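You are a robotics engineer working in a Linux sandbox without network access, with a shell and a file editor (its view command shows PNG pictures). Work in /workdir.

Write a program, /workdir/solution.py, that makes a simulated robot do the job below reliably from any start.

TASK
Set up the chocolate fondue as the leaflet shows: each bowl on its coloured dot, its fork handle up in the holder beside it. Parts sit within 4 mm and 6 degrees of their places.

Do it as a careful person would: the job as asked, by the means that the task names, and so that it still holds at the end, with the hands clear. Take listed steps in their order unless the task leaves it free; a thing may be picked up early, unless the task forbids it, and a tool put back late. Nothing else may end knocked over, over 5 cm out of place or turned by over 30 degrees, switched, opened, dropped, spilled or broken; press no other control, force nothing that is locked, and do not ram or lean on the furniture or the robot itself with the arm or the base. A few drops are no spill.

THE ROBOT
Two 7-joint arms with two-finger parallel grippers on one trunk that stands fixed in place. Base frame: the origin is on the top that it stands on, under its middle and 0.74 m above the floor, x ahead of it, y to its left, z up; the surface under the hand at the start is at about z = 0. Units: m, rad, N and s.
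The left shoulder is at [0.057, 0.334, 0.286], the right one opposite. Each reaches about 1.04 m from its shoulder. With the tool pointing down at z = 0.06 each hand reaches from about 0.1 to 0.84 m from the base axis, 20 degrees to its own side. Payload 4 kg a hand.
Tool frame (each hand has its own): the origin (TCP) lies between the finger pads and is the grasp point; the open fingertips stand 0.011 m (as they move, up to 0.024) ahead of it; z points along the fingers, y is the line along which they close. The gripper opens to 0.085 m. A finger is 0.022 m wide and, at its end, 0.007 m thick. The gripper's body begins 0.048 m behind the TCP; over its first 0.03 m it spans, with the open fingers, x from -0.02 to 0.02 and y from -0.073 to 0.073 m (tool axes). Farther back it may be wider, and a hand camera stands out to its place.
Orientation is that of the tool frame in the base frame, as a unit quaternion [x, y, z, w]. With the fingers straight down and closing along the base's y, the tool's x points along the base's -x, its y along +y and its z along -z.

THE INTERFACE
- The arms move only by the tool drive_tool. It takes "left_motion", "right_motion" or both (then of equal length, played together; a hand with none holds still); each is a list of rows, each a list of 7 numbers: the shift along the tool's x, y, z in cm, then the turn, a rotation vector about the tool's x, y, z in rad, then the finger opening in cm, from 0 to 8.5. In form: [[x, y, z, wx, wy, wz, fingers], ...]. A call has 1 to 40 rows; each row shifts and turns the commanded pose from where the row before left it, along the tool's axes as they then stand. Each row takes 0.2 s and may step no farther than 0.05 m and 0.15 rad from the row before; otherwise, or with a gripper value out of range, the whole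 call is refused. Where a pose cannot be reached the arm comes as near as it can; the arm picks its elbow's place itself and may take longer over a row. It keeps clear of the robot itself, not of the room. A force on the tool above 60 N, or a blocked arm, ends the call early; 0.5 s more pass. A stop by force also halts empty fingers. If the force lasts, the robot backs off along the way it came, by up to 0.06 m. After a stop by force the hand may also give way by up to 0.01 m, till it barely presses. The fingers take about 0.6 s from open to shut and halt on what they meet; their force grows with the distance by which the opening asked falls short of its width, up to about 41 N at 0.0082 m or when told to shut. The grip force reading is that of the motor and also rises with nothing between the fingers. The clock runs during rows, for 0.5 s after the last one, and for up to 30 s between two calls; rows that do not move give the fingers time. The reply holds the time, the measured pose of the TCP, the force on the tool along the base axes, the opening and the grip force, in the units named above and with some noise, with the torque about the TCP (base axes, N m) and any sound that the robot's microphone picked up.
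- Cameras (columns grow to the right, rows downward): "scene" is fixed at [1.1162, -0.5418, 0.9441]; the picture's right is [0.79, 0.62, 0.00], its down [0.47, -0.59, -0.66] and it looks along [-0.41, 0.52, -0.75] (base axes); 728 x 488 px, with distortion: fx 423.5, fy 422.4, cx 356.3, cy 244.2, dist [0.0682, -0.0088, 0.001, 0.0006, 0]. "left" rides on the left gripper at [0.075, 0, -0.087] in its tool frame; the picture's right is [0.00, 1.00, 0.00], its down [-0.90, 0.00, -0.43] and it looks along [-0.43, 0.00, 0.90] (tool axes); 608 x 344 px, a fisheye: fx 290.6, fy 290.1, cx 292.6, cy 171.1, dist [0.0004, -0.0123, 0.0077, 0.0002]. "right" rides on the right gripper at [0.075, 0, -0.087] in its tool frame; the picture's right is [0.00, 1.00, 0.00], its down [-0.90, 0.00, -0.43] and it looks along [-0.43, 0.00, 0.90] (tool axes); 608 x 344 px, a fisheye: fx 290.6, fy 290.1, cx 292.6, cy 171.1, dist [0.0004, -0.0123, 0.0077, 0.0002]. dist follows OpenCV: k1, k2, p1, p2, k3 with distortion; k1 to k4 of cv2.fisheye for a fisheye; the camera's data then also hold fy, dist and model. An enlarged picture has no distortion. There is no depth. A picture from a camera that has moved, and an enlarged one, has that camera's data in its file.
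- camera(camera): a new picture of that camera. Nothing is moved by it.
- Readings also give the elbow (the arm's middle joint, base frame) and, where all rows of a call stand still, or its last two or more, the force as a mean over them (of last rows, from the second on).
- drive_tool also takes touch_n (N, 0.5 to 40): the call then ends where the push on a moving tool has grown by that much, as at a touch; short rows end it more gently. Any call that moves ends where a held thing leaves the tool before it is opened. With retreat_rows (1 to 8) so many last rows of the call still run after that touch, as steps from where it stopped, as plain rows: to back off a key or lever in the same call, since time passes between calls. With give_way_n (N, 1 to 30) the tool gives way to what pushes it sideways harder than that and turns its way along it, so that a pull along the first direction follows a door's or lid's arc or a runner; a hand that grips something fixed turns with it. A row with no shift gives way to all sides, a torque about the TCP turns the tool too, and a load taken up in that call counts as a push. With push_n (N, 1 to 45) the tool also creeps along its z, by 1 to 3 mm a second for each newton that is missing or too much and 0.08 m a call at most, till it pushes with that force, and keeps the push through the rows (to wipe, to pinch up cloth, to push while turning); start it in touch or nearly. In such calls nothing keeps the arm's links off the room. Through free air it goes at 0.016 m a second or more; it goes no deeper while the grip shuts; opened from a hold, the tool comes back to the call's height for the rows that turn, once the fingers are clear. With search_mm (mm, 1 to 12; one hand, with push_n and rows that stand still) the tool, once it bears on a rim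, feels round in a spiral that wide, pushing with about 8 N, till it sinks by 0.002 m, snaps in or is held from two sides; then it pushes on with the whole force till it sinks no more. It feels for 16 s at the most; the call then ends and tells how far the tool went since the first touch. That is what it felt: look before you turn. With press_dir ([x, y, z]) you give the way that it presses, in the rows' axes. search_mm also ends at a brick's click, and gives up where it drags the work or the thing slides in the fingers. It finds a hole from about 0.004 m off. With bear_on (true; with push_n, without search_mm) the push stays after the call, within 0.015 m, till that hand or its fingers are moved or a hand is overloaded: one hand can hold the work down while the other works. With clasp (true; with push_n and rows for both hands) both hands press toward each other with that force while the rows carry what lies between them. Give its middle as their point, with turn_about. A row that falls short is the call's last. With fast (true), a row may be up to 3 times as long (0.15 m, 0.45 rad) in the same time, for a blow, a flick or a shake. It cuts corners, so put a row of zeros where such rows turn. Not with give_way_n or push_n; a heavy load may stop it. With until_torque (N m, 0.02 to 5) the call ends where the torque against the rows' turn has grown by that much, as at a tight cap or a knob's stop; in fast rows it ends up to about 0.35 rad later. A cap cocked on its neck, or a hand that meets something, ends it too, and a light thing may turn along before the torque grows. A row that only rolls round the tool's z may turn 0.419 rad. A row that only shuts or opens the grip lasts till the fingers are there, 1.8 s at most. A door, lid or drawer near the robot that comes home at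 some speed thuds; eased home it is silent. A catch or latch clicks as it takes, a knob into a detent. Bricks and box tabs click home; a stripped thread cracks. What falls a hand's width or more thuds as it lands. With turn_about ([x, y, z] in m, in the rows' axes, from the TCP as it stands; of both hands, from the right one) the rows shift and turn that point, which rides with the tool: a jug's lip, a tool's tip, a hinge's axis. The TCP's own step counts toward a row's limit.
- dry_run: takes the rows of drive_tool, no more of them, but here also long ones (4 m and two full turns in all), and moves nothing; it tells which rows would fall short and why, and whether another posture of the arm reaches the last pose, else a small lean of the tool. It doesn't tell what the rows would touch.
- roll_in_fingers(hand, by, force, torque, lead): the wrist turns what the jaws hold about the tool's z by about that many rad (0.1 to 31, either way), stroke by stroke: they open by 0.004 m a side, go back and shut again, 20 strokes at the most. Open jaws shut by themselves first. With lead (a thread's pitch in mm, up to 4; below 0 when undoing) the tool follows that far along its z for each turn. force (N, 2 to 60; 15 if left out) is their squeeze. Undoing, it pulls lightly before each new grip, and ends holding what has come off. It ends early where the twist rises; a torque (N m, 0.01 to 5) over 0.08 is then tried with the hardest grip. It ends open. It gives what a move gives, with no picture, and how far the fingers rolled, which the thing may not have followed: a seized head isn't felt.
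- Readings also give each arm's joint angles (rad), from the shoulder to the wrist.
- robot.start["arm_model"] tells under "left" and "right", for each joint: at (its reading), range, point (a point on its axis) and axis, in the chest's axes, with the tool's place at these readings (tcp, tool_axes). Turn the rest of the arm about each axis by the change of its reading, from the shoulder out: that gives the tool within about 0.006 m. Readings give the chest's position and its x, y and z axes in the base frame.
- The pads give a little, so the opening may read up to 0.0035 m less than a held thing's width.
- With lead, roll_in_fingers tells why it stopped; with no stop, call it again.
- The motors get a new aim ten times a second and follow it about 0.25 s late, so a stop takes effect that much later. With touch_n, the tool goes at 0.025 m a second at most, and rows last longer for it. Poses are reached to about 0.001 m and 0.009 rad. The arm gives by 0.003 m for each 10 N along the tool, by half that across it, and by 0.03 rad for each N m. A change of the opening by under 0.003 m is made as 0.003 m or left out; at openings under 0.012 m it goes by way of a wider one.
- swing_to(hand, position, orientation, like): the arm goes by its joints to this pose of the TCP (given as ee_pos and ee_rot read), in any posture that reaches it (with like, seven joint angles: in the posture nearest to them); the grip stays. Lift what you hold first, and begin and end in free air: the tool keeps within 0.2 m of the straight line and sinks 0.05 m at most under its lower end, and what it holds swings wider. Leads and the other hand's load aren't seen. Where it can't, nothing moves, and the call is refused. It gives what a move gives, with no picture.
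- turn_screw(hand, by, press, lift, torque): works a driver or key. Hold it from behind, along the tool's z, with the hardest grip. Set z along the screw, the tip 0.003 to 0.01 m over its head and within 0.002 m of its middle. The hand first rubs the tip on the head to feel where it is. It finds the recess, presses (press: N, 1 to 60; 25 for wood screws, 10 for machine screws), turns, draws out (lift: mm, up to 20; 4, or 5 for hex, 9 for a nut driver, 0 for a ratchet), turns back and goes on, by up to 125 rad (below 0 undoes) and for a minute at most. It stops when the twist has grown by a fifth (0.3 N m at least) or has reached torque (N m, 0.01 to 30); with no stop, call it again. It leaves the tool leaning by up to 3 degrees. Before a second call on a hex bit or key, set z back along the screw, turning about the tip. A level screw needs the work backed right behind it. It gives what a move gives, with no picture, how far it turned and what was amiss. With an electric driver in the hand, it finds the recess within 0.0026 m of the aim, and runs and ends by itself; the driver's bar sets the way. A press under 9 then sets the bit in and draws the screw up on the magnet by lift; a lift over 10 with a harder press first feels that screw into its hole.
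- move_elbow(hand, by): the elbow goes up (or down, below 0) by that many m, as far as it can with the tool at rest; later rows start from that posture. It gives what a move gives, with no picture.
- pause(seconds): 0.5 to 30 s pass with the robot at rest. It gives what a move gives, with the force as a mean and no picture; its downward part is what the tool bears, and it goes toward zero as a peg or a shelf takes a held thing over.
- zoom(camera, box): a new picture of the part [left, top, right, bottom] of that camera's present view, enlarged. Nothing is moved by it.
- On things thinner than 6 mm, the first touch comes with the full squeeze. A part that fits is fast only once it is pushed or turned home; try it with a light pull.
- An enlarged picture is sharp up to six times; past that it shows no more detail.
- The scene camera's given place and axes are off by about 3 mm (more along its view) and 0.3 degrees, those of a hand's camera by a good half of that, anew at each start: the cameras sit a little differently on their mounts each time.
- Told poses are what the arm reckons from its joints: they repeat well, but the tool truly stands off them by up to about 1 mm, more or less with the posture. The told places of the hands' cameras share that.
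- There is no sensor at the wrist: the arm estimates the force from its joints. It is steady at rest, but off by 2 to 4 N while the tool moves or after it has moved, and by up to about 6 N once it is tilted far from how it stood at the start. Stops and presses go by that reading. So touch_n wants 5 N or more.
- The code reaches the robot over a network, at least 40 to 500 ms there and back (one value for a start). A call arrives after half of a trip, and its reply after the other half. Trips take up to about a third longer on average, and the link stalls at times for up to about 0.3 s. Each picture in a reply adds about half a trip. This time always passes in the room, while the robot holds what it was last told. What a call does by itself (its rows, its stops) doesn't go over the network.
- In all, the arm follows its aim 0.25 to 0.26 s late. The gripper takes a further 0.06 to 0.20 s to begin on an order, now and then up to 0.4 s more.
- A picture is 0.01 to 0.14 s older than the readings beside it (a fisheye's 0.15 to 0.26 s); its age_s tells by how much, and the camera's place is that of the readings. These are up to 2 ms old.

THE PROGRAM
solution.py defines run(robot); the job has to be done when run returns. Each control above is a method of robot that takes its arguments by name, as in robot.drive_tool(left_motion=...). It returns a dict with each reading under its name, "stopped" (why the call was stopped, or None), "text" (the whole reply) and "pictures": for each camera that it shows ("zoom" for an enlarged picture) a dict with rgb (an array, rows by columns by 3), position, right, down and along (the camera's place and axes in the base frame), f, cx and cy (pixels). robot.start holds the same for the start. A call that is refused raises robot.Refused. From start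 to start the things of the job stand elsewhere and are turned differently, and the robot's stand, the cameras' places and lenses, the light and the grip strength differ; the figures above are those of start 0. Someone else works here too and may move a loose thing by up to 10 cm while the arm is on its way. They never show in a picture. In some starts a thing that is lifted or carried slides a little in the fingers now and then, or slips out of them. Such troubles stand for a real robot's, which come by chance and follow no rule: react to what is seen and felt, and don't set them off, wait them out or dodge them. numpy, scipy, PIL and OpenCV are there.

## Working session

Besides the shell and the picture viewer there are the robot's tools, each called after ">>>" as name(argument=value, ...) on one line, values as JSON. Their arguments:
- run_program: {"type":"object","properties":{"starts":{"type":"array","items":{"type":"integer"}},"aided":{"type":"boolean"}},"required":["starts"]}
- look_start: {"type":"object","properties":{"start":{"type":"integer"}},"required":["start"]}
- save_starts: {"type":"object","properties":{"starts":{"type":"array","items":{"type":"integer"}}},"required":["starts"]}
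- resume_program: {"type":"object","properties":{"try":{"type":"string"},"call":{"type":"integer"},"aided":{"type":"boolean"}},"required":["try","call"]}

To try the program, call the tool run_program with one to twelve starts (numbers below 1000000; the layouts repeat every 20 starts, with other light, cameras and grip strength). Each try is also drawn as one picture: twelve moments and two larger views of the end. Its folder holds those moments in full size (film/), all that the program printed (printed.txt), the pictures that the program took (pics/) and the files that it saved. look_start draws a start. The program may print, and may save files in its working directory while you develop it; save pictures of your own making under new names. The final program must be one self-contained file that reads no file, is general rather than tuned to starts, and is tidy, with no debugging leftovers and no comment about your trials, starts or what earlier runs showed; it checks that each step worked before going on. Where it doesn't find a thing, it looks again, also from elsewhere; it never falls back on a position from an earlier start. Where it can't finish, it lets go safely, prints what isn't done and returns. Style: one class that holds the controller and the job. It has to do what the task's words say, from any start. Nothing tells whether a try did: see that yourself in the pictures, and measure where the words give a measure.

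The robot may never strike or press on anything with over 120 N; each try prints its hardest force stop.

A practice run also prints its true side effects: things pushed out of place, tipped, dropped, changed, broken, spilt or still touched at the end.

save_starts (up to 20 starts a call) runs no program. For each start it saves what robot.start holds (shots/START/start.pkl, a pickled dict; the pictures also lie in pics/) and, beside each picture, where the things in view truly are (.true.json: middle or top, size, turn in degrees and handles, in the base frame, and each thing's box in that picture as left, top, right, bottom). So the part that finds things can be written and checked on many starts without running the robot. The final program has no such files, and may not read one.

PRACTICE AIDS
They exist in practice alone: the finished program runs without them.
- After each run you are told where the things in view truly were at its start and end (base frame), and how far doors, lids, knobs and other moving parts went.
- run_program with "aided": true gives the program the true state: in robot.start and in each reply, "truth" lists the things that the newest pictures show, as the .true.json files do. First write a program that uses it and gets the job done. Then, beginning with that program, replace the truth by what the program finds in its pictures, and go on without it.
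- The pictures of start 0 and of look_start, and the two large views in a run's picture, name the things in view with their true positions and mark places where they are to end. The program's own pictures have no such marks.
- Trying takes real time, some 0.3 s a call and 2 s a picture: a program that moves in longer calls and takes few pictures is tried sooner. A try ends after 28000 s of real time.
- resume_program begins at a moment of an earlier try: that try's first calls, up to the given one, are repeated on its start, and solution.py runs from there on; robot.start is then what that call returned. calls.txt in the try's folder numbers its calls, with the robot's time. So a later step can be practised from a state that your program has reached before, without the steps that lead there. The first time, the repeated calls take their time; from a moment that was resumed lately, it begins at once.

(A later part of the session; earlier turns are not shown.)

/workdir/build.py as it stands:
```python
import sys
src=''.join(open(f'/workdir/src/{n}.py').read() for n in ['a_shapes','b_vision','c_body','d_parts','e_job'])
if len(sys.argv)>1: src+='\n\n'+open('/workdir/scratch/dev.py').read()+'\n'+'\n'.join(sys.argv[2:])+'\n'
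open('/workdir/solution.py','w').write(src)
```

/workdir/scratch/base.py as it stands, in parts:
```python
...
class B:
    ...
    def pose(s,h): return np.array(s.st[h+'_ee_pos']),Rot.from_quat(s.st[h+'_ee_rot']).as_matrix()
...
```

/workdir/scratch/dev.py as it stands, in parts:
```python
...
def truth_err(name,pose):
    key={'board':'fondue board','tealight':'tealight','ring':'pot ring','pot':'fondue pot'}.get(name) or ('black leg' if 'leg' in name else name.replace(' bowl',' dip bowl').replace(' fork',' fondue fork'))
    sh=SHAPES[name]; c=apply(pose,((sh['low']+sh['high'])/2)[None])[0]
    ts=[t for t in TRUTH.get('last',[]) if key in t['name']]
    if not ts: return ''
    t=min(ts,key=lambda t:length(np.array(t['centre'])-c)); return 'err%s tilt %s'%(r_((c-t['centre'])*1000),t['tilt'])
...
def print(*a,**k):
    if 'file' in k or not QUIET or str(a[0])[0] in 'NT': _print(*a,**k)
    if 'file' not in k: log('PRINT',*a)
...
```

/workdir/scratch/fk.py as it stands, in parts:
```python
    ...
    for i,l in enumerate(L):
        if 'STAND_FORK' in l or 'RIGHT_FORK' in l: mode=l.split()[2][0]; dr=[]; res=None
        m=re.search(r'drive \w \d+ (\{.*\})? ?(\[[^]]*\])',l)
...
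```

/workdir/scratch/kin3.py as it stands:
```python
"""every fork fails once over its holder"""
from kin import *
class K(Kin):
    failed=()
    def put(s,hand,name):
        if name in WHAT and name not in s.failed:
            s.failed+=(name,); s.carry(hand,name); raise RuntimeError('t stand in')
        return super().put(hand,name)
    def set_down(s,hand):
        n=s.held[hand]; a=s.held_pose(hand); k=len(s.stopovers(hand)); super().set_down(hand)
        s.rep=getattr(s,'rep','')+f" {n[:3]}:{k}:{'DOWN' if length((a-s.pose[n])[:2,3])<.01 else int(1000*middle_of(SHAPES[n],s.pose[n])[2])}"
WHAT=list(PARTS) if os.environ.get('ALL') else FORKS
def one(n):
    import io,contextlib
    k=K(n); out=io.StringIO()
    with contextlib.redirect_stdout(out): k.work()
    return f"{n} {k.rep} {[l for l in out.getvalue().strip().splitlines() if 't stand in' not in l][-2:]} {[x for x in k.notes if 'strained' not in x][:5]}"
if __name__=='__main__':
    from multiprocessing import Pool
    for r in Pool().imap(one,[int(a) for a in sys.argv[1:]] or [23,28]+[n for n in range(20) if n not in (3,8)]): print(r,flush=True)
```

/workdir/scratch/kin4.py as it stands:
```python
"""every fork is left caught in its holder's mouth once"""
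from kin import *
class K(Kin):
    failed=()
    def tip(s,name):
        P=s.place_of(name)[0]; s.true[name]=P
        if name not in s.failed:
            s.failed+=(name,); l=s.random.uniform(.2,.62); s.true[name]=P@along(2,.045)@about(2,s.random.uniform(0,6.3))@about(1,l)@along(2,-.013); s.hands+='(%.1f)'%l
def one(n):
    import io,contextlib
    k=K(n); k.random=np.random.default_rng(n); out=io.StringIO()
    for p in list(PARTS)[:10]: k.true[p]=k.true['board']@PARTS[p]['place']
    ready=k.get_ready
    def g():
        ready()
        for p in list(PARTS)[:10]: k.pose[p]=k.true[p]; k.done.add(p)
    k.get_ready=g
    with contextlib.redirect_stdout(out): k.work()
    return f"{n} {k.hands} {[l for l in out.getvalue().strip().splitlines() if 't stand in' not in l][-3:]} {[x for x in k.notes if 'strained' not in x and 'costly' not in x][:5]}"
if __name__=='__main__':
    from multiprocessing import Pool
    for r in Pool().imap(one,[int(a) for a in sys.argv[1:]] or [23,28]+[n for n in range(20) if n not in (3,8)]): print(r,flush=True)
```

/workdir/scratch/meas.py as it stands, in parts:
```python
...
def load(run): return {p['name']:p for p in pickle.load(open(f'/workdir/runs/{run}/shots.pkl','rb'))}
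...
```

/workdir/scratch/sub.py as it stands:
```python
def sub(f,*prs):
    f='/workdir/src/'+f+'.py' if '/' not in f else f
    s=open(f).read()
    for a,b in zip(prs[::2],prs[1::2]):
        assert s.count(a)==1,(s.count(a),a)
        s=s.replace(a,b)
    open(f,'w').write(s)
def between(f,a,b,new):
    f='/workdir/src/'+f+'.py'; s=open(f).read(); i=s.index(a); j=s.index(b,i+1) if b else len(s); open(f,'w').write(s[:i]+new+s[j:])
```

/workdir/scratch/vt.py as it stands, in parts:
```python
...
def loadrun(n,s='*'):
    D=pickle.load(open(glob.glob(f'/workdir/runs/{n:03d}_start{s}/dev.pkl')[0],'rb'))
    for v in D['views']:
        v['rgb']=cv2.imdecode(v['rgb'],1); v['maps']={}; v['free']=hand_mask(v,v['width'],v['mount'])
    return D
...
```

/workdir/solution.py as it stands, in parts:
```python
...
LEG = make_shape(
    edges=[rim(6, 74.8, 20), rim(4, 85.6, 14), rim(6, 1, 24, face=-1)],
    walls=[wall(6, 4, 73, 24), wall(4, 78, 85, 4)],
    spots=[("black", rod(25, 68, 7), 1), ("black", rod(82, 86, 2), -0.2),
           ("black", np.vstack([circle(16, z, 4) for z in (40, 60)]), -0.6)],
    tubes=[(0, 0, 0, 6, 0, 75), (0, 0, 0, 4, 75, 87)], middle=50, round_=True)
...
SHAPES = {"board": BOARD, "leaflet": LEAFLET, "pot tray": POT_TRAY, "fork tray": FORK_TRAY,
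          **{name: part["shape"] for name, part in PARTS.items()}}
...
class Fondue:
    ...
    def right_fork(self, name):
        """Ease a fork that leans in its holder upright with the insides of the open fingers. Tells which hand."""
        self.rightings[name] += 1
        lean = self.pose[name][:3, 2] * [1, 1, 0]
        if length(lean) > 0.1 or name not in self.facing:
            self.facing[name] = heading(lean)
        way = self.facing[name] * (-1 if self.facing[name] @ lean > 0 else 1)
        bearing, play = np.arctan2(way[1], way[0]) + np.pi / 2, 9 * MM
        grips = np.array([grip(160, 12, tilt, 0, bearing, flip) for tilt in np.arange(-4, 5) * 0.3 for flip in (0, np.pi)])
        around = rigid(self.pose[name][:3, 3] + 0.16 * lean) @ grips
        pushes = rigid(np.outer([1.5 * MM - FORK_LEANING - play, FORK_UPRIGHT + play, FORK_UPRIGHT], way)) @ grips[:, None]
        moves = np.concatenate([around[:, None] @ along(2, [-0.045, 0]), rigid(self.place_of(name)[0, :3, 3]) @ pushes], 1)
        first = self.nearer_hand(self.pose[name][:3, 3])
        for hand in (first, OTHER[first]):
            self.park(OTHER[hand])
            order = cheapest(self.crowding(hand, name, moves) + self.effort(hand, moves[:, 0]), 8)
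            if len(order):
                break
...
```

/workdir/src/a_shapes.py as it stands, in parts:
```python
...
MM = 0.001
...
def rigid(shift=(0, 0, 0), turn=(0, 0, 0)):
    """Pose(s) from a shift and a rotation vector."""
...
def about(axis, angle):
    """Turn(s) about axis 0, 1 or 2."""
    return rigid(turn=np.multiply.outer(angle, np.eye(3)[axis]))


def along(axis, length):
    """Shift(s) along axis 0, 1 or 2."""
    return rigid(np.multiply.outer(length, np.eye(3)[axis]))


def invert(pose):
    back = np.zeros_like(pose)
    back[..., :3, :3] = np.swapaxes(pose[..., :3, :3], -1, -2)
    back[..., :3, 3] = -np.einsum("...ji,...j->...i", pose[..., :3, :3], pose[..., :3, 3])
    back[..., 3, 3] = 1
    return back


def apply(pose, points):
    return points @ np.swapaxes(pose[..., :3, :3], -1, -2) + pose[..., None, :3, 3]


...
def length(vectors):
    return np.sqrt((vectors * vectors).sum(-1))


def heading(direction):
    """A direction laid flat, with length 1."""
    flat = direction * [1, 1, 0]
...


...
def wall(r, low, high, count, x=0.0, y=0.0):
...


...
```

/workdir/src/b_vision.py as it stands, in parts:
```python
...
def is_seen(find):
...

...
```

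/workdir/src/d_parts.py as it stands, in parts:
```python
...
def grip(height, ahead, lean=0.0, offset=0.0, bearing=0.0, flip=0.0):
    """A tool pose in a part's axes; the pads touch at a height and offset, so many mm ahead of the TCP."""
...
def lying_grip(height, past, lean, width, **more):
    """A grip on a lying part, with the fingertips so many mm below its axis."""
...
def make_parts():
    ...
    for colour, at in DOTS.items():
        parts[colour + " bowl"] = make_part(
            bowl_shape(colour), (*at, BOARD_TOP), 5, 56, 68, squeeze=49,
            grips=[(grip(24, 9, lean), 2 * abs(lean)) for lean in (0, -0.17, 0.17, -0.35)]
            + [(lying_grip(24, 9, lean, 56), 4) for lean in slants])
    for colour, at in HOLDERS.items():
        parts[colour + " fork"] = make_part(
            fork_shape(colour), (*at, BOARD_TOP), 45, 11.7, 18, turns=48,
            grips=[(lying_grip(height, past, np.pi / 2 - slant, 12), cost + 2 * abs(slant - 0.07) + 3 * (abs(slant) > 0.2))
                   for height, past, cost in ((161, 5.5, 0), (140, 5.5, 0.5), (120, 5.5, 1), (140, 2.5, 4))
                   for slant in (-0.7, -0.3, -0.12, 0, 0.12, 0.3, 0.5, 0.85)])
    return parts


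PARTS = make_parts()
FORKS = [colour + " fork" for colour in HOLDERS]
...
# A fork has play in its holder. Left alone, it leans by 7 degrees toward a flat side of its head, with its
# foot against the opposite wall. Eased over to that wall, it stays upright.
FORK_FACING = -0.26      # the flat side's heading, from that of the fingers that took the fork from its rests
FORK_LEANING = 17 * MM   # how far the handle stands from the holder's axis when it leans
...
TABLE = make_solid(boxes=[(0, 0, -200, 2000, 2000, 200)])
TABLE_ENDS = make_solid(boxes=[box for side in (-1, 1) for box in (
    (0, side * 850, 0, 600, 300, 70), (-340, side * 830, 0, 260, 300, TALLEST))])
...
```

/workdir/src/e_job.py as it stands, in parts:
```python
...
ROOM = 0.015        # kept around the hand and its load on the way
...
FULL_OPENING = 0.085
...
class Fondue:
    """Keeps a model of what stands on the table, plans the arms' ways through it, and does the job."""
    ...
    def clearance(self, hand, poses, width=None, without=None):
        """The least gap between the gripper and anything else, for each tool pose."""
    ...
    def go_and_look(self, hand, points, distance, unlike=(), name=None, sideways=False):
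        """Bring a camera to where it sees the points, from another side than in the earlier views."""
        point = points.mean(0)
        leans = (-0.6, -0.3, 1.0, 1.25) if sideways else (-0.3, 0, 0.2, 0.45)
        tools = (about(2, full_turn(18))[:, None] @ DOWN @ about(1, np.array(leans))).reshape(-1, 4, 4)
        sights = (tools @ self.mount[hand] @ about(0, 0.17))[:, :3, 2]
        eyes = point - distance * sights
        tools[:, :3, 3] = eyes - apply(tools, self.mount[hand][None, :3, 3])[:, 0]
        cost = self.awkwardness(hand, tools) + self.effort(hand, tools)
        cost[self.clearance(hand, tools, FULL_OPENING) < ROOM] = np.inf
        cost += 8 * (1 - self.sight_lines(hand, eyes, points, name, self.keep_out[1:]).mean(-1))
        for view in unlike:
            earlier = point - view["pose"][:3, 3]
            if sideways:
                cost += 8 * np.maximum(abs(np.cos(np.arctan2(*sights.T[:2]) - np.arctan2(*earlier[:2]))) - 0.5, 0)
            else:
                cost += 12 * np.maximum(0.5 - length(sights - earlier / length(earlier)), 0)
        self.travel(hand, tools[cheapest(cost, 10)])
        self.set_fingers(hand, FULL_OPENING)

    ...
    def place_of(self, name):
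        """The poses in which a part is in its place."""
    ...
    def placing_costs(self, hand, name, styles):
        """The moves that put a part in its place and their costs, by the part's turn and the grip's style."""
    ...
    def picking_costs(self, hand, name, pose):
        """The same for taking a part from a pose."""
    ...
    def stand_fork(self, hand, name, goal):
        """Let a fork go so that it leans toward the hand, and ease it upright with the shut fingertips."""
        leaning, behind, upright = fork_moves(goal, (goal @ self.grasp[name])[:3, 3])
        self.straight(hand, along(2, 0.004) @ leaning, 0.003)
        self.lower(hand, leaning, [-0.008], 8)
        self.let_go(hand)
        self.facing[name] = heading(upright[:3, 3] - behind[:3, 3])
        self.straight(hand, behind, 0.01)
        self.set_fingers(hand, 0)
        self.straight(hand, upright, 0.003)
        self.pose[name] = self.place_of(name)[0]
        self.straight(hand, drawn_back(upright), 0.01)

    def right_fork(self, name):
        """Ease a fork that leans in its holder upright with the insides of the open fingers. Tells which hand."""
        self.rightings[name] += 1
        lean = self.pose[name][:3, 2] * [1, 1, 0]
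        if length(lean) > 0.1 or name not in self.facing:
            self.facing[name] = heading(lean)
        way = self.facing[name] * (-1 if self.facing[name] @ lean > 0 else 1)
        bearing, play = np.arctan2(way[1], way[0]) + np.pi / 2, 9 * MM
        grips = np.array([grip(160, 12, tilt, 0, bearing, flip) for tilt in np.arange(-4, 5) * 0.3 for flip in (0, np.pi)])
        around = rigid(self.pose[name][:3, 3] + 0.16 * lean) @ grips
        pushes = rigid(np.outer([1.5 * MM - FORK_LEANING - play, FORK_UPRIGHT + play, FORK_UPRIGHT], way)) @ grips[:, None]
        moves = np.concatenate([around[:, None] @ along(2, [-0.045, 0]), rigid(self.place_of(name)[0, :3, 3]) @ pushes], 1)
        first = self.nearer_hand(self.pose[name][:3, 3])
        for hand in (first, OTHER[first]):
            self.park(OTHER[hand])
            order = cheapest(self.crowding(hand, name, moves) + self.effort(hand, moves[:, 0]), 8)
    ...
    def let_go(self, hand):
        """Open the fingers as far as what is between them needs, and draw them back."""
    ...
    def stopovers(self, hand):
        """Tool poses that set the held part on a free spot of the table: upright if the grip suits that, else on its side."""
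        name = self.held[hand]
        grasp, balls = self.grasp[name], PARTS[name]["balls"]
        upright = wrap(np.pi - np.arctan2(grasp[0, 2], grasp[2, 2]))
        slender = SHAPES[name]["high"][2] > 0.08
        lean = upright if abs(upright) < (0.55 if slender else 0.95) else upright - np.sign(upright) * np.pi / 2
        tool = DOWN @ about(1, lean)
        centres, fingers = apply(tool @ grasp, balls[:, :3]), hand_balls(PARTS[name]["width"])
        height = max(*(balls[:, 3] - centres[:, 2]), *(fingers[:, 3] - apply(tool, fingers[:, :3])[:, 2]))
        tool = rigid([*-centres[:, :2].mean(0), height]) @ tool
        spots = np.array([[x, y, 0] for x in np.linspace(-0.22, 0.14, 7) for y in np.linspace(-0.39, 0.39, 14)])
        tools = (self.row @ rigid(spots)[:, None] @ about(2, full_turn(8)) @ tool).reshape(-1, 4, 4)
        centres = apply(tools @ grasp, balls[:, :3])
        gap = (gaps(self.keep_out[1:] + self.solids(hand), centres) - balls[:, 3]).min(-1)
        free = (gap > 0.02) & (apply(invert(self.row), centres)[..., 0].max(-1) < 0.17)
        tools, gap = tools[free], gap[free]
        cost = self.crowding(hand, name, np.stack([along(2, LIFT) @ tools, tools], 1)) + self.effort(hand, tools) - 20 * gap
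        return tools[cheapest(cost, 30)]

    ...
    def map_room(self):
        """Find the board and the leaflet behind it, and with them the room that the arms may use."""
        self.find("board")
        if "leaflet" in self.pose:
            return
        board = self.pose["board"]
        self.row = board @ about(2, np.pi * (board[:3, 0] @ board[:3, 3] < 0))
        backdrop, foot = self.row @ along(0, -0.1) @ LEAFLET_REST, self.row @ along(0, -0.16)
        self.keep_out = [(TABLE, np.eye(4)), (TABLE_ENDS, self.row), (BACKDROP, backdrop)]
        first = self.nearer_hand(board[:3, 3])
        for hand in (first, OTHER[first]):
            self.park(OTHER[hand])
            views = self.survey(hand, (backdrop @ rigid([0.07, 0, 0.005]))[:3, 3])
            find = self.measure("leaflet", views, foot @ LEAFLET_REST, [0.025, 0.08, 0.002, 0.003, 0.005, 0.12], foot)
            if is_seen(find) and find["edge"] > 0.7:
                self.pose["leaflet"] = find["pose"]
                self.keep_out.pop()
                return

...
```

```bash
cd /workdir; cp scratch/solution_037.py solution.py; for s in 2 9 12 14 23; do echo "== $s"; grep -E "PRINT|LODGE|SET_DOWN|FIND|TAKE .*fork|RIGHT_FORK|TEXT|REFUSED" runs/039_start$s/log.txt | sed -E "s/^ *[0-9.]+ #[0-9]+ //;s/PRINT .*doesn't stand in its place/x/;s/ fork//g;s/RIGHT_FORK/R/" | cut -c1-60 | tr '\n' ';'; echo; done; grep "placed yellow fork" runs/039_start9/log.txt | awk '{print $2,$7,$8,$10,$11}' | uniq | tr '\n' ';'
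```

```text
== 2
FIND board;TAKE red;LODGE red;x;TAKE red;PRINT red: the fingers didn't close on the red;FIND red;PRINT red: the right arm was held up on its way (None);FIND red;TAKE red;x;R red;TAKE green;LODGE green;x;TAKE green;x;R green;x;R green;TAKE blue;PRINT blue: test set-down;SET_DOWN left;FIND blue;TAKE blue;TAKE yellow;LODGE yellow;x;TAKE yellow;PRINT The fondue is set up.;
== 9
FIND board;TAKE red;LODGE red;x;TAKE red;x;R red;x;R red;TAKE green;LODGE green;x;TAKE green;PRINT green: the fingers didn't close on the green;FIND green;TAKE green;TAKE blue;PRINT blue: test set-down;SET_DOWN left;FIND blue;R blue;TAKE yellow;LODGE yellow;x;TAKE yellow;x;R yellow;x;R yellow;x;R yellow;x;R yellow;x;R yellow;x;R yellow;x;R yellow;x;R yellow;x;x;R blue;R yellow;x;R yellow;x;R yellow;x;R yellow;x;R yellow;x;R yellow;x;R yellow;x;R yellow;x;R yellow;x;R yellow;x;PRINT Not done: yellow;
== 12
FIND board;TAKE red;LODGE red;x;TAKE red;PRINT red: the fingers didn't close on the red;FIND red;PRINT red: the right arm was held up on its way (None);FIND red;TAKE red;PRINT red: the left arm was held up on its way (None);x;R red;TAKE green;LODGE green;x;TAKE green;x;R green;TAKE blue;PRINT blue: test set-down;SET_DOWN left;FIND blue;R blue;TAKE yellow;LODGE yellow;x;R yellow;PRINT The fondue is set up.;
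== 14
FIND board;TAKE red;LODGE red;x;TAKE red;PRINT red: the fingers didn't close on the red;FIND red;PRINT red: the right arm was held up on its way (None);FIND red;TAKE red;TAKE green;LODGE green;x;TAKE green;x;R green;x;R green;TAKE blue;PRINT blue: test set-down;SET_DOWN left;FIND blue;TAKE blue;TAKE yellow;LODGE yellow;x;TAKE yellow;x;R yellow;x;R yellow;PRINT The fondue is set up.;
== 23
FIND board;TAKE red;LODGE red;x;TAKE red;PRINT red: the fingers didn't close on the red;FIND red;TAKE red;x;FIND red;TAKE red;x;R red;x;R red;TAKE green;LODGE green;x;TAKE green;x;TAKE green;PRINT green: the fingers didn't close on the green;FIND green;R green;TAKE blue;PRINT blue: test set-down;SET_DOWN left;FIND blue;TAKE blue;x;R blue;TAKE yellow;LODGE yellow;x;R yellow;x;R red;PRINT The fondue is set up.;
#535 7.0mm 5.2deg 7.8mm 5deg;#537 7.0mm 5.2deg 7.7mm 5deg;#552 3.2mm 2.9deg 3.2mm 3deg;#555 3.3mm 2.8deg 3.2mm 3deg;#568 4.0mm 3.6deg 4.7mm 3deg;#570 4.0mm 3.6deg 4.7mm 3deg;#583 4.8mm 4.1deg 4.2mm 4deg;#586 4.8mm 4.0deg 4.1mm 4deg;#599 5.5mm 4.6deg 5.9mm 5deg;#601 5.6mm 4.5deg 5.9mm 5deg;#614 5.4mm 4.4deg 5.2mm 5deg;#617 5.3mm 4.5deg 5.2mm 5deg;#630 5.7mm 4.9deg 6.0mm 5deg;#633 5.6mm 4.9deg 6.0mm 5deg;#646 5.5mm 4.7deg 5.4mm 5deg;#648 5.5mm 4.7deg 5.4mm 5deg;#661 5.5mm 4.6deg 5.7mm 5deg;#664 5.6mm 4.5deg 5.7mm 5deg;#690 5.6mm 4.5deg 5.9mm 5deg;#703 5.5mm 4.7deg 5.4mm 5deg;#705 5.5mm 4.7deg 5.3mm 5deg;#718 6.0mm 5.0deg 6.3mm 5deg;#721 6.0mm 5.0deg 6.2mm 5deg;#734 5.8mm 4.8deg 5.4mm 5deg;#736 5.7mm 4.9deg 5.4mm 5deg;#749 4.2mm 3.7deg 5.1mm 4deg;#752 4.4mm 3.5deg 5.0mm 4deg;#765 4.8mm 4.1deg 4.1mm 4deg;#768 4.8mm 4.0deg 4.0mm 4deg;#781 5.6mm 4.7deg 6.5mm 5deg;#783 5.5mm 4.8deg 6.5mm 5deg;#796 5.8mm 4.9deg 5.2mm 5deg;#799 5.8mm 4.9deg 5.2mm 5deg;#812 5.6mm 4.8deg 6.3mm 5deg;#815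 5.6mm 4.8deg 6.4mm 5deg;#828 5.5mm 4.8deg 5.2mm 5deg;#830 5.5mm 4.8deg 5.2mm 5deg;#843 5.2mm 4.4deg 5.3mm 4deg;#846 5.2mm 4.3deg 5.3mm 4deg;
```

```bash
cd /workdir/scratch; cat > fl.py <<'E'
from vt import *
def seq(n,s,name):
    D=pickle.load(open(f'/workdir/runs/{n:03d}_start{s}/dev.pkl','rb')); last={}
    for i,m in enumerate(D['meas']):
        if m['name']==name and name in m['pose'] and len(m['views'])>1 and D['views'][m['views'][0]].get('model')!='fisheye' and is_seen(m['result']): last[m['views'][0]]=m
    out=[]
    for k,m in last.items():
        P=m['result']['pose']; H=(m['pose']['board']@PARTS[name]['place'])[:3,3]; t=[t for t in D['views'][k]['truth'] or [] if name.replace(' fork',' fondue fork') in t['name']]
        a=lambda v:'%4.1f@%4.0f'%(np.hypot(*v[:2]),np.degrees(np.arctan2(v[1],v[0])))
        out.append(f"v{k} foot {a(1000*(P[:3,3]-H))} mouth {a(1000*(P[:3,3]+.045*P[:3,2]-H))} lean {a(57.3*P[:3,2])} yaw {t[0]['yaw'] if t else ''}")
    return out
if __name__=='__main__': print('\n'.join(seq(int(sys.argv[1]),int(sys.argv[2]),sys.argv[3]+' fork')))
E
python3 fl.py 39 9 yellow
```

```text
v99 foot  2.4@  73 mouth 14.2@-101 lean 21.1@-102 yaw -11.0
v105 foot  1.0@ 128 mouth  3.4@ -91 lean  5.3@ -83 yaw -3.0
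v109 foot  1.1@ 136 mouth  1.4@  22 lean  2.7@  -7 yaw -2.0
v113 foot  1.4@ -22 mouth  1.5@-172 lean  3.6@ 173 yaw 2.0
v117 foot  1.3@ 151 mouth  2.0@  -4 lean  4.0@ -13 yaw 11.0
v121 foot  1.2@  -6 mouth  2.4@ 169 lean  4.6@ 171 yaw 16.0
v125 foot  1.3@ 169 mouth  2.2@ -12 lean  4.4@ -12 yaw 16.0
v129 foot  1.8@ -13 mouth  2.1@ 170 lean  5.0@ 169 yaw 18.0
v133 foot  1.6@ 157 mouth  2.1@  -9 lean  4.7@ -16 yaw 18.0
v137 foot  1.2@ -20 mouth  2.4@ 171 lean  4.6@ 167 yaw 16.0
v149 foot  1.7@ 154 mouth  2.2@  10 lean  4.7@  -5 yaw 22.0
v153 foot  1.6@ -35 mouth  2.5@ 177 lean  5.0@ 165 yaw 20.0
v157 foot  1.5@ 154 mouth  2.3@  -9 lean  4.8@ -16 yaw 20.0
v161 foot  0.8@ -27 mouth  2.0@-179 lean  3.5@ 173 yaw 1.0
v165 foot  1.2@ 160 mouth  1.9@  -5 lean  4.0@ -10 yaw 10.0
v169 foot  1.7@ -19 mouth  2.1@ 169 lean  4.8@ 165 yaw 17.0
v173 foot  1.5@ 169 mouth  2.3@ -12 lean  4.9@ -12 yaw 20.0
v177 foot  1.6@ -25 mouth  2.2@ 174 lean  4.8@ 166 yaw 17.0
v181 foot  1.7@ 153 mouth  2.1@  -8 lean  4.7@ -17 yaw 18.0
v185 foot  1.3@ -19 mouth  2.2@ 166 lean  4.4@ 164 yaw 14.0
25:Run 026 (19,6,18 aided): 3/3 fine, forks truly 1.6-3.4 mm (my measure ~0.5 mm higher). Tries may run in parallel (3 in 15 min).
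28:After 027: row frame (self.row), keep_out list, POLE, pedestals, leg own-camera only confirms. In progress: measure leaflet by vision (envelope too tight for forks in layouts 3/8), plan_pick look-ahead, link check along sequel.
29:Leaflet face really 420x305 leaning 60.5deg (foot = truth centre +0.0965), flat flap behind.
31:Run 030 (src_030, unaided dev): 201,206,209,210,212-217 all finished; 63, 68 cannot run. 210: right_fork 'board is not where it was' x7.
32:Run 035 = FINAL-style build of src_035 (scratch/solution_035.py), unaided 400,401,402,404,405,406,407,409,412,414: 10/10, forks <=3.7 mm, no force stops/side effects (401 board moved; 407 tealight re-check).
```

```bash
cd /workdir; awk '/LODGE red/{p=1} /PUT .* red/{p=0} p' runs/039_start2/log.txt | grep -v "elbow\|swing\|holder\| board " | awk '!/ m[0-9]+ / || /e0.[78]/' | cut -c1-140 | sed -n '6,42p'; echo; awk '/SET_DOWN/{p=1} /FIND/{p=0} p' runs/039_start9/log.txt | cut -c1-120
```

```text
 576.4 #289    drive r 29  [434.0, -32.0, 261.0] err [0.0, 1.0, 0.6] 0.003 w85.3 F [-0.8, 2.1, 1.6] [1.3, 0.5, 0.1, 1.9, 1.1, 1.1, -2.3]
 576.4 #290   m140 red fork [60, 61] e0.72 p0.40 s0.99 d [-0.3, -1.9, -2.6] [-1.3, 0.1, -0.0] err[-1.2, -0.4, 0.9] tilt 22
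 576.4 #290   m141 red fork [60, 61] e0.72 p0.40 s0.99 d [0.1, -2.3, -2.7] [-1.4, 0.0, -0.1] err[-0.9, -0.6, 0.9] tilt 22
 583.5 #291    drive r 25  [496.0, -141.0, 310.0] err [-0.0, -0.4, -0.4] 0.008 w85.3 F [-1.3, 2.0, -1.4] [0.6, 0.1, 0.3, 2.0, -0.5, 0.6, -2.
 583.5 #292   m143 red fork [60, 61, 62] e0.77 p0.41 s0.99 d [-0.4, -1.9, -2.4] [-1.3, 0.2, -0.0] err[-1.1, -0.3, 1.1] tilt 22
 583.5 #292 PRINT red fork: the red fork doesn't stand in its place
 583.5 #292 INSTALL red fork
 583.5 #292 TAKE red fork
 585.8 #293    drive l 1  [570.0, -79.0, 257.0] err [0.0, 0.0, -0.1] 0.000 w18.4 F [-2.2, -1.3, -0.2] 
 598.9 #299    drive l 1  [420.0, 420.0, 320.0] err [0.0, 0.0, 0.3] 0.004 w18.4 F [0.3, -1.1, 0.9] 
 598.9 #299  plan right red fork 0.015 3.5 1.4s (np.int64(13), np.int64(7))
 604.3 #300    drive r 17  [560.0, -60.0, 291.0] err [0.2, 0.5, 0.2] 0.007 w85.3 F [0.6, 2.4, 1.0] [0.8, 0.7, 0.3, 0.9, 0.2, 1.6, -2.1]
 604.3 #301   m144 red fork [63] e0.76 p0.42 s0.99 d [1.3, -0.0, 0.0] [0.0, -0.3, -0.1] err[-0.3, -0.4, 1.1] tilt 22
 606.0 #302    drive r 1  [560.0, -60.0, 292.0] err [-0.2, -0.0, -0.0] 0.001 w18.4 F [0.4, 2.5, 0.8] 
 607.4 #303    drive r 4  [564.0, -74.0, 254.0] err [-0.1, -0.1, 0.3] 0.003 w18.4 F [-0.1, 4.0, 0.4] 
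 609.4 #304    drive r 7 {'touch_n': 9} [566.0, -80.0, 237.0] err [0.3, -0.3, -0.2] 0.003 w18.4 F [1.2, 1.3, 0.8] 
 610.9 #305    drive r 5 {'touch_n': 9} [567.0, -83.0, 226.0] err [-0.1, 0.3, -0.0] 0.006 w18.4 F [0.5, 1.5, 1.7] 
 612.1 #306    drive r 1  [567.0, -83.0, 230.0] err [-0.2, 0.8, 4.2] 0.011 w0.0 F [0.2, 2.2, 5.9] 
 612.1 #306 PRINT red fork: the fingers didn't close on the red fork
 613.8 #307    drive r 1  [567.0, -82.0, 229.0] err [0.0, 0.1, -0.4] 0.000 w5.1 F [0.5, 1.5, 0.4] 
 615.6 #308    drive r 6  [568.0, -83.0, 270.0] err [0.7, -0.7, -3.8] 0.009 w5.4 F [0.1, 2.2, 0.3] 
 615.6 #308 INSTALL red fork
 615.6 #308 FIND red fork
 617.8 #309    drive r 8  [573.0, -90.0, 232.0] err [1.6, -0.7, 11.0] 0.016 w5.4 F [-1.2, -1.5, 15.4] 
 617.8 #309 PRINT red fork: the right arm was held up on its way (None)
 619.7 #310    drive r 1  [573.0, -90.0, 233.0] err [0.1, 0.3, 0.6] 0.002 w11.6 F [0.0, 0.2, 0.2] 
 621.5 #311    drive r 6  [571.0, -89.0, 267.0] err [-1.4, 0.5, -10.9] 0.006 w11.6 F [0.1, 1.6, 0.5] 
 621.5 #311 INSTALL red fork
 621.5 #311 FIND red fork
 623.1 #312    drive r 5  [571.0, -90.0, 221.0] err [-0.1, -0.4, 0.4] 0.007 w11.9 F [-0.2, 2.4, 4.4] 
 624.5 #313    drive r 1  [571.0, -89.0, 221.0] err [-0.2, 0.4, -0.5] 0.009 w84.7 F [0.9, 1.8, 0.1] 
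 629.6 #315    drive r 22  [578.0, -76.0, 221.0] err [0.0, 0.5, -0.3] 0.007 w84.7 F [1.1, 0.9, -0.3] [0.2, 0.7, -0.5, 1.1, 0.3, 1.3, 0.4]
 629.6 #316   m145 red fork [64, 65] e0.70 p0.69 s0.99 d [1.1, -0.6, -2.4] [0.6, -0.1, 0.0] err[0.2, 0.2, 1.2] tilt 21
 629.6 #316   m146 red fork [64, 65] e0.71 p0.69 s0.99 d [1.3, -0.8, -2.5] [0.5, -0.1, -0.0] err[0.2, 0.1, 1.1] tilt 21
 629.6 #316  spot red fork 0.9647050579262985 4.9s [579.7, -33.0, 49.5]
 629.6 #316 TAKE red fork
 629.6 #316  plan right red fork 0.015 3.5 1.5s (np.int64(15), np.int64(5))

 958.5 #454 SET_DOWN left
 963.8 #455    drive r 17  [421.0, -420.0, 320.0] err [0.9, -0.5, -0.2] 0.002 w85.3 F [-0.4, 1.2, -1.4] [0.1, 0.2, 0.4, 
 963.8 #455    elbow left [-0.18, 1.09, -0.12, 1.31, -1.43, 1.56, 2.4]
 963.8 #455    elbow left [-0.18, 1.09, -0.12, 1.31, -1.43, 1.56, 2.4]
 963.8 #455    elbow left [-0.18, 1.09, -0.12, 1.31, -1.43, 1.56, 2.4]
 973.3 #456    stopped: stopped in row 29 (left hand): the force on the tool changed by as much as was asked; the comman
 973.3 #456    drive l 86 {'touch_n': 8} [651.0, 90.0, 180.0] err [-0.2, -0.4, 179.6] 0.004 w11.5 F [4.3, -4.1, 2.4] 
 974.3 #457    drive l 1  [651.0, 90.0, 179.0] err [0.0, 0.0, -0.2] 0.002 w30.4 F [4.2, -4.0, 1.9] 
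 975.9 #458    drive l 5  [650.0, 121.0, 179.0] err [0.3, 0.8, -0.5] 0.000 w30.4 F [3.5, -4.4, 1.2] 
 975.9 #458 INSTALL blue fork
```

```bash
cd /workdir/scratch; cat > sd.py <<'E'
from vt import *
for s in (9,12):
    D=pickle.load(open(f'/workdir/runs/039_start{s}/dev.pkl','rb')); n='blue fork'
    m=[m for m in D['meas'] if m['name']==n and n not in m['pose'] and 'red fork' in m['pose'] and m['pose']['red fork'][2,2]>.9][0]; v=D['views'][m['views'][-1]]
    class R: start=pickle.load(open(f'/workdir/shots/{s}/start.pkl','rb'))
    j=Fondue(R); j.pose=dict(m['pose']); j.tool['left']=v['tool']['left']; j.held['left']=n; j.grasp[n]=invert(j.tool['left'])@m['result']['pose']; j.width['left']=.0115
    b=j.pose['board']; j.row=b; j.keep_out=[(TABLE,np.eye(4)),(TABLE_ENDS,j.row)]; j.angles['left']=np.array([-0.18, 1.09, -0.12, 1.31, -1.43, 1.56, 2.4])
    g=j.stopovers('left'); print(s,len(g),'leaflet' in j.pose,np.round(j.grasp[n][:3,2:].T,3).tolist(),np.round(g[:4,:3,3],2).tolist())
    placing=j.placing_costs('left',n,np.ones(len(PARTS[n]['grips']),bool))[1].min(0); print([round((j.picking_costs('left',n,x@j.grasp[n])[1]+placing).min(),1) for x in g[:3]])
E
OMP_NUM_THREADS=1 python3 sd.py; cat > fm.py <<'E'
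from fl import *
import re
rows=[]
for p in sorted(glob.glob('/workdir/runs/03[89]_start*/dev.pkl')):
    n,s=int(p.split('/')[-2][:3]),int(p.split('start')[1].split('/')[0])
    for f in FORKS:
        for l in seq(n,s,f):
            a=[float(x) for x in re.findall(r'-?\d+\.?\d*',l)]
            if len(a)==8 and a[5]<10: rows.append(a[1:]+[(a[6]-a[7])%180-90,n,s])
r=np.array(rows); print(len(r))
for lo,hi in((0,1.4),(1.4,2.4),(2.4,3.5),(3.5,5.2),(5.2,6.2),(6.2,10)):
    for nm,k in (('thin',abs(r[:,7])<45),('wide',abs(r[:,7])>=45)):
        q=r[(r[:,4]>lo)&(r[:,4]<=hi)&k]
        if len(q): print(lo,hi,nm,len(q),'mouth',np.percentile(q[:,2],[0,50,100]),'foot',np.percentile(q[:,0],[0,50,100]),'off-thin',np.percentile(abs(q[:,7]),[0,50,100]),'mouth off-thin',np.percentile(abs((q[:,3]-q[:,6])%180-90),[0,50,100]))
E
python3 fm.py
```

```text
9 30 True [[1.0, -0.003, -0.012], [-0.161, -0.0, 0.019]] [[0.41, 0.18, 0.02], [0.41, 0.2, 0.02], [0.41, 0.24, 0.02], [0.41, 0.26, 0.02]]
[np.float64(3.3), np.float64(3.3), np.float64(3.5)]
12 30 True [[1.0, 0.001, -0.005], [-0.119, 0.0, 0.02]] [[0.62, -0.02, 0.02], [0.29, -0.31, 0.02], [0.32, 0.1, 0.02], [0.26, -0.32, 0.02]]
[np.float64(4.6), np.float64(4.5), np.float64(5.7)]
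109
0 1.4 thin 51 mouth [1.2 2.1 2.7] foot [0.5 1.4 2.3] off-thin [ 0.  5. 35.] mouth off-thin [ 1.  6. 18.]
0 1.4 wide 1 mouth [1.8 1.8 1.8] foot [1.9 1.9 1.9] off-thin [75. 75. 75.] mouth off-thin [15. 15. 15.]
1.4 2.4 thin 5 mouth [2.2 2.5 2.8] foot [0.7 1.1 1.5] off-thin [ 0.  4. 13.] mouth off-thin [1. 3. 8.]
1.4 2.4 wide 1 mouth [1.9 1.9 1.9] foot [1.2 1.2 1.2] off-thin [59. 59. 59.] mouth off-thin [20. 20. 20.]
2.4 3.5 wide 3 mouth [1.4 1.7 2. ] foot [0.5 0.8 1.1] off-thin [70. 82. 85.] mouth off-thin [65. 66. 90.]
3.5 5.2 wide 20 mouth [1.5  2.15 2.5 ] foot [0.8 1.5 1.8] off-thin [54.  61.5 89. ] mouth off-thin [58. 66. 85.]
5.2 6.2 thin 2 mouth [3.  3.2 3.4] foot [1.   1.45 1.9 ] off-thin [ 1.   5.5 10. ] mouth off-thin [2. 2. 2.]
6.2 10 thin 26 mouth [2.9 3.4 4. ] foot [2.2 2.7 3.3] off-thin [ 0.   4.5 17. ] mouth off-thin [ 0.  7. 35.]
```

```bash
cd /workdir/scratch; grep -m1 "spot board" ../runs/039_start{9,12,2,14,23}/log.txt | cut -d: -f2; python3 - <<'E'
import pickle,numpy as np,sys
sys.path.insert(0,'.')
from vt import *
for s in (9,12):
    D=pickle.load(open(f'/workdir/runs/039_start{s}/dev.pkl','rb')); B=[m for m in D['meas'] if m['name']=='leaflet'][0]['pose']['board']; print(s,'row z at spots',np.round(1000*apply(B,np.array([[-.17,.2,0],[-.17,-.3,0],[.14,0,0]]))[:,2],1))
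r=[x for x in pickle.load(open('hi.pkl','rb')) if not x['fish']]; C={}; out=[]
for x in r:
    n,s,i,nm=x['id']
    if (n,s) not in C: C[n,s]=pickle.load(open(f'/workdir/runs/0{n}_start{s}/dev.pkl','rb'))['meas']
    name=[f for f in FORKS if f.startswith(nm)][0]; B=[m for m in C[n,s][i:i+40] if m['name']==name][0]['pose']['board']; P=x['f1']['pose']; H=(B@PARTS[name]['place'])[:3,3]
    l=P[:3,2]*[1,1,0]; out.append((57.3*length(l),1000*(P[:3,3]+.031*P[:3,2]-H)@heading(l),n,s))
o=np.array(out)
for lo,hi in((1.4,2.4),(2.4,3.5),(3.5,5.2),(5.2,6.2),(6.2,10)):
    q=o[(o[:,0]>lo)&(o[:,0]<=hi)]; print(lo,hi,len(q),np.percentile(q[:,1],[0,10,50,90,100]).round(1) if len(q)>12 else q.round(1).tolist())
E
```

```text
  12.5 #7  spot board 1.2029807882586208 1.1s [579.9, -2.9, -2.4]
  14.6 #6  spot board 1.1697283801555889 1.6s [481.0, -10.0, -5.2]
   9.8 #5  spot board 1.1635105454669665 1.1s [502.2, 35.8, 0.4]
  17.8 #8  spot board 1.107901032669573 1.1s [400.9, 32.4, 0.4]
  15.1 #7  spot board 1.1724503786840763 1.2s [401.9, 81.4, 1.0]
9 row z at spots [-2.1 -1.4 -2.9]
12 row z at spots [-4.1 -5.1 -5.7]
1.4 2.4 60 [0.8 1.5 1.9 2.2 2.3]
2.4 3.5 19 [0.7 1.5 1.8 1.9 2. ]
3.5 5.2 41 [0.3 0.6 0.9 1.3 1.4]
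5.2 6.2 7 [[5.6, 0.6, 32.0, 14.0], [5.4, 1.1, 32.0, 14.0], [5.6, 1.4, 32.0, 14.0], [5.6, 1.4, 32.0, 14.0], [5.4, 0.8, 32.0, 14.0], [5.7, 1.5, 32.0, 14.0], [5.7, 1.3, 32.0, 14.0]]
6.2 10 60 [0.4 1.1 1.5 1.7 2.1]
```

```bash
cd /workdir/scratch; python3 - <<'E'
from vt import *
r=[x for x in pickle.load(open('hi.pkl','rb')) if not x['fish']]; C={}; S={}
for x in r:
    n,s,i,nm=x['id']
    if (n,s) not in C: C[n,s]=pickle.load(open(f'/workdir/runs/0{n}_start{s}/dev.pkl','rb'))
    M=C[n,s]['meas']; name=[f for f in FORKS if f.startswith(nm)][0]; B=[m for m in M[i:i+40] if m['name']==name][0]['pose']['board']; P=x['f1']['pose']; H=(B@PARTS[name]['place'])[:3,3]
    k=M[i]['views'][0]; t=[t['yaw'] for t in C[n,s]['views'][k]['truth'] or [] if name.replace(' fork',' fondue fork') in t['name']]
    l=P[:3,2]*[1,1,0]; S.setdefault((n,s,nm),{})[k]=(57.3*length(l),np.degrees(np.arctan2(l[1],l[0])),1000*(P[:3,3]+.031*P[:3,2]-H)@heading(l),t[0] if t else np.nan)
for k,v in S.items():
    if any(2.5<a[0]<6 for a in v.values()): print(k,' '.join('%.1f@%.0f/%.1f/y%.0f'%a for a in v.values()).replace('/ynan',''))
E
```

```text
(30, 206, 'red f') 4.2@-31/1.0 1.1@57/2.5
(30, 212, 'red f') 4.0@-26/0.9 1.7@-116/2.1 3.2@52/1.8 1.5@-122/2.3 2.1@26/1.7
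(30, 213, 'green') 4.1@163/0.9 1.3@-95/2.0
(30, 213, 'blue ') 4.3@9/1.1 1.7@104/2.0
(30, 215, 'red f') 3.9@-178/1.3 2.6@72/1.8 1.2@-97/1.8
(30, 215, 'green') 2.7@-84/2.0 0.7@87/2.4
(30, 216, 'red f') 3.9@-30/0.9 1.2@66/1.6
(31, 28, 'blue ') 2.9@-123/1.9 1.2@64/1.3
(31, 311, 'red f') 4.2@172/0.8 0.7@57/1.6
(32, 14, 'red f') 5.4@156/1.1/y-160 5.0@177/1.4/y-157 4.1@1/0.7/y-161 5.6@160/1.4/y-158 5.2@170/1.4/y-157 5.0@-2/1.0/y-158 3.3@-179/0.7/y-165 3.8@2/0.8/y-162 3.9@179/0.9/y-163 4.8@1/0.5/y-160 4.8@-179/1.0/y-159 5.7@-14/1.3/y-157 6.8@-70/1.4/y-160 6.8@-71/1.4/y-159 1.2@103/1.4/y-159
```

```bash
cd /workdir/scratch; cat > ed.py <<'E'
from sub import *
sub('d_parts','''            grips=[(lying_grip(height, past, np.pi / 2 - slant, 12), cost + 2 * abs(slant - 0.07) + 3 * (abs(slant) > 0.2))
                   for height, past, cost in ((161, 5.5, 0), (140, 5.5, 0.5), (120, 5.5, 1), (140, 2.5, 4))
                   for slant in (-0.7, -0.3, -0.12, 0, 0.12, 0.3, 0.5, 0.85)])''',
'''            grips=[(lying_grip(min(height, 168 - 22 * slant), past, np.pi / 2 - slant, 12),
                    cost + 2 * abs(slant - 0.07) + 3 * (abs(slant) > 0.2))
                   for height, past, cost in ((161, 5.5, 0), (140, 5.5, 0.5), (120, 5.5, 1), (140, 2.5, 4))
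                   for slant in (-0.7, -0.3, -0.12, 0, 0.12, 0.3, 0.5, 0.85)]
            + [(grip(152, 14, lean), 3.7) for lean in (0.45, 0.75)])''',
'''# foot against the opposite wall. Eased over to that wall, it stays upright.
''','''# foot against the opposite wall. Eased over to that wall, it stays upright. It can also lean edgewise, by less.
''')
sub('e_job','''        cost[self.clearance(hand, tools, FULL_OPENING) < ROOM] = np.inf
''','''        cost[np.minimum(self.clearance(hand, tools), self.clearance(hand, tools, FULL_OPENING)) < ROOM] = np.inf
''','''        """Let a fork go so that it leans toward the hand, and ease it upright with the shut fingertips."""''',
'''        """Let a fork go so that it leans toward the hand; a level hand then eases it upright with shut fingertips."""''',
'''        self.let_go(hand)
        self.facing[name] = heading(upright''','''        self.let_go(hand)
        if goal[2, 2] < -0.4:
            return
        self.facing[name] = heading(upright''',
'''    def right_fork(self, name):''','''    def easing_way(self, name):
        """The way in which to ease a fork: square to the flat of its head, and against its lean."""
        lean = self.pose[name][:3, 2] * [1, 1, 0]
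        head = (self.pose[name] - self.place_of(name)[0])[:3, 3] + 31 * MM * lean
        if length(lean) > 0.085 or name not in self.facing:
            self.facing[name] = heading(lean)
        edgewise = 0.055 < length(lean) < 0.105 and head @ heading(lean) < 1.6 * MM
        if edgewise and abs(self.facing[name] @ heading(lean)) > 0.7:
            self.facing[name] = np.cross([0, 0, 1], heading(lean))
        return self.facing[name] * (-1 if self.facing[name] @ lean > 0 else 1)

    def right_fork(self, name):''',
'''        lean = self.pose[name][:3, 2] * [1, 1, 0]
        if length(lean) > 0.1 or name not in self.facing:
            self.facing[name] = heading(lean)
        way = self.facing[name] * (-1 if self.facing[name] @ lean > 0 else 1)
''','''        way = self.easing_way(name)
''',
'''        self.row = board @ about(2, np.pi * (board[:3, 0] @ board[:3, 3] < 0))
''','''        away = board[:3, 0] * np.sign(board[:3, 0] @ board[:3, 3])
        self.row = rigid([*board[:2, 3], 0], [0, 0, np.arctan2(away[1], away[0])])
''',
'''        """Tool poses that set the held part on a free spot of the table: upright if the grip suits that, else on its side."""''',
'''        """Tool poses that set the held part on a free spot of the table or a tray: upright, or else on its side."""''',
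'''[[x, y, 0] for x in np.linspace(-0.22, 0.14, 7)''','''[[x, y, 0.005] for x in np.linspace(-0.22, 0.14, 7)''',
'''        centres = apply(tools @ grasp, balls[:, :3])
''','''        centres = apply(along(2, 0.023) @ tools @ grasp, balls[:, :3])
''')
E
python3 ed.py; grep -n "def stopovers" -A22 ../src/e_job.py
```

```text
779:    def stopovers(self, hand):
780-        """Tool poses that set the held part on a free spot of the table or a tray: upright, or else on its side."""
781-        name = self.held[hand]
782-        grasp, balls = self.grasp[name], PARTS[name]["balls"]
783-        upright = wrap(np.pi - np.arctan2(grasp[0, 2], grasp[2, 2]))
784-        slender = SHAPES[name]["high"][2] > 0.08
785-        lean = upright if abs(upright) < (0.55 if slender else 0.95) else upright - np.sign(upright) * np.pi / 2
786-        tool = DOWN @ about(1, lean)
787-        centres, fingers = apply(tool @ grasp, balls[:, :3]), hand_balls(PARTS[name]["width"])
788-        height = max(*(balls[:, 3] - centres[:, 2]), *(fingers[:, 3] - apply(tool, fingers[:, :3])[:, 2]))
789-        tool = rigid([*-centres[:, :2].mean(0), height]) @ tool
790-        spots = np.array([[x, y, 0.005] for x in np.linspace(-0.22, 0.14, 7) for y in np.linspace(-0.39, 0.39, 14)])
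791-        tools = (self.row @ rigid(spots)[:, None] @ about(2, full_turn(8)) @ tool).reshape(-1, 4, 4)
792-        centres = apply(along(2, 0.023) @ tools @ grasp, balls[:, :3])
793-        gap = (gaps(self.keep_out[1:] + self.solids(hand), centres) - balls[:, 3]).min(-1)
794-        free = (gap > 0.02) & (apply(invert(self.row), centres)[..., 0].max(-1) < 0.17)
795-        tools, gap = tools[free], gap[free]
796-        cost = self.crowding(hand, name, np.stack([along(2, LIFT) @ tools, tools], 1)) + self.effort(hand, tools) - 20 * gap
797-        return tools[cheapest(cost, 30)]
798-
799-    def set_down(self, hand):
800-        """Put the held part on the table, to be taken anew with a better grip; with no way there, straight down."""
801-        name = self.held[hand]
```

```bash
cd /workdir/scratch; cat > ed.py <<'E'
from sub import *
between('e_job','    def easing_way','    def right_fork','''    def easing_way(self, name):
        """The way in which to ease a fork: square to the flat of its head, and against its lean."""
        pose = self.pose[name]
        lean, toward = length(pose[:2, 2]), heading(pose[:3, 2])
        head = (pose @ along(2, 31 * MM) - self.place_of(name)[0])[:3, 3] @ toward
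        facing = self.facing.get(name, toward)
        if 0.055 < lean < 0.105 and head < 1.6 * MM:
            facing = np.cross([0, 0, 1], toward) if abs(facing @ toward) > 0.7 else facing
        elif lean > 0.085:
            facing = toward
        self.facing[name] = facing
        return -facing if facing @ toward > 0 else facing

''')
sub('e_job','''rigid(self.pose[name][:3, 3] + 0.16 * lean) @ grips''','''rigid(self.pose[name][:3, 3] + self.pose[name][:3, 2] * [0.16, 0.16, 0]) @ grips''',
'''        slender = SHAPES[name]["high"][2] > 0.08
        lean = upright if abs(upright) < (0.55 if slender else 0.95) else''','''        most = 0 if name in FORKS else 0.55 if SHAPES[name] is LEG else 0.95
        lean = upright if abs(upright) < most else''')
E
python3 ed.py; cd ..; python3 build.py dev "LODGE=['red fork','green fork','yellow fork']; SETDOWN=['blue fork','leg 2','green bowl']; QUIET=True"; python3 -m pyflakes solution.py 2>&1 | head -5; cd scratch; time OMP_NUM_THREADS=1 python3 kin4.py 9 12 | cut -c1-200; (OMP_NUM_THREADS=1 python3 kin4.py > k4.txt 2>&1; TIPS=1 OMP_NUM_THREADS=1 python3 kin.py > k1.txt 2>&1; ALL=1 OMP_NUM_THREADS=1 python3 kin3.py 9 12 14 23 > k3.txt 2>&1) >/dev/null 2>&1 &
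```

```text
python3.13: No module named pyflakes
9 l(0.6)-88r100l(0.5)-81r-51l(0.5)-88l-81l(0.6)-110l-88 ['The fondue is set up.'] []
12 l(0.3)37r-53l(0.3)-98r112l(0.3)-83r68l(0.5)-105r0 ['The fondue is set up.'] ['noway right None 6', 'tight right None green fork', 'noway left None 6', 'noway left None 6']
real	1m12.801s
user	1m37.369s
sys	0m2.892s
```

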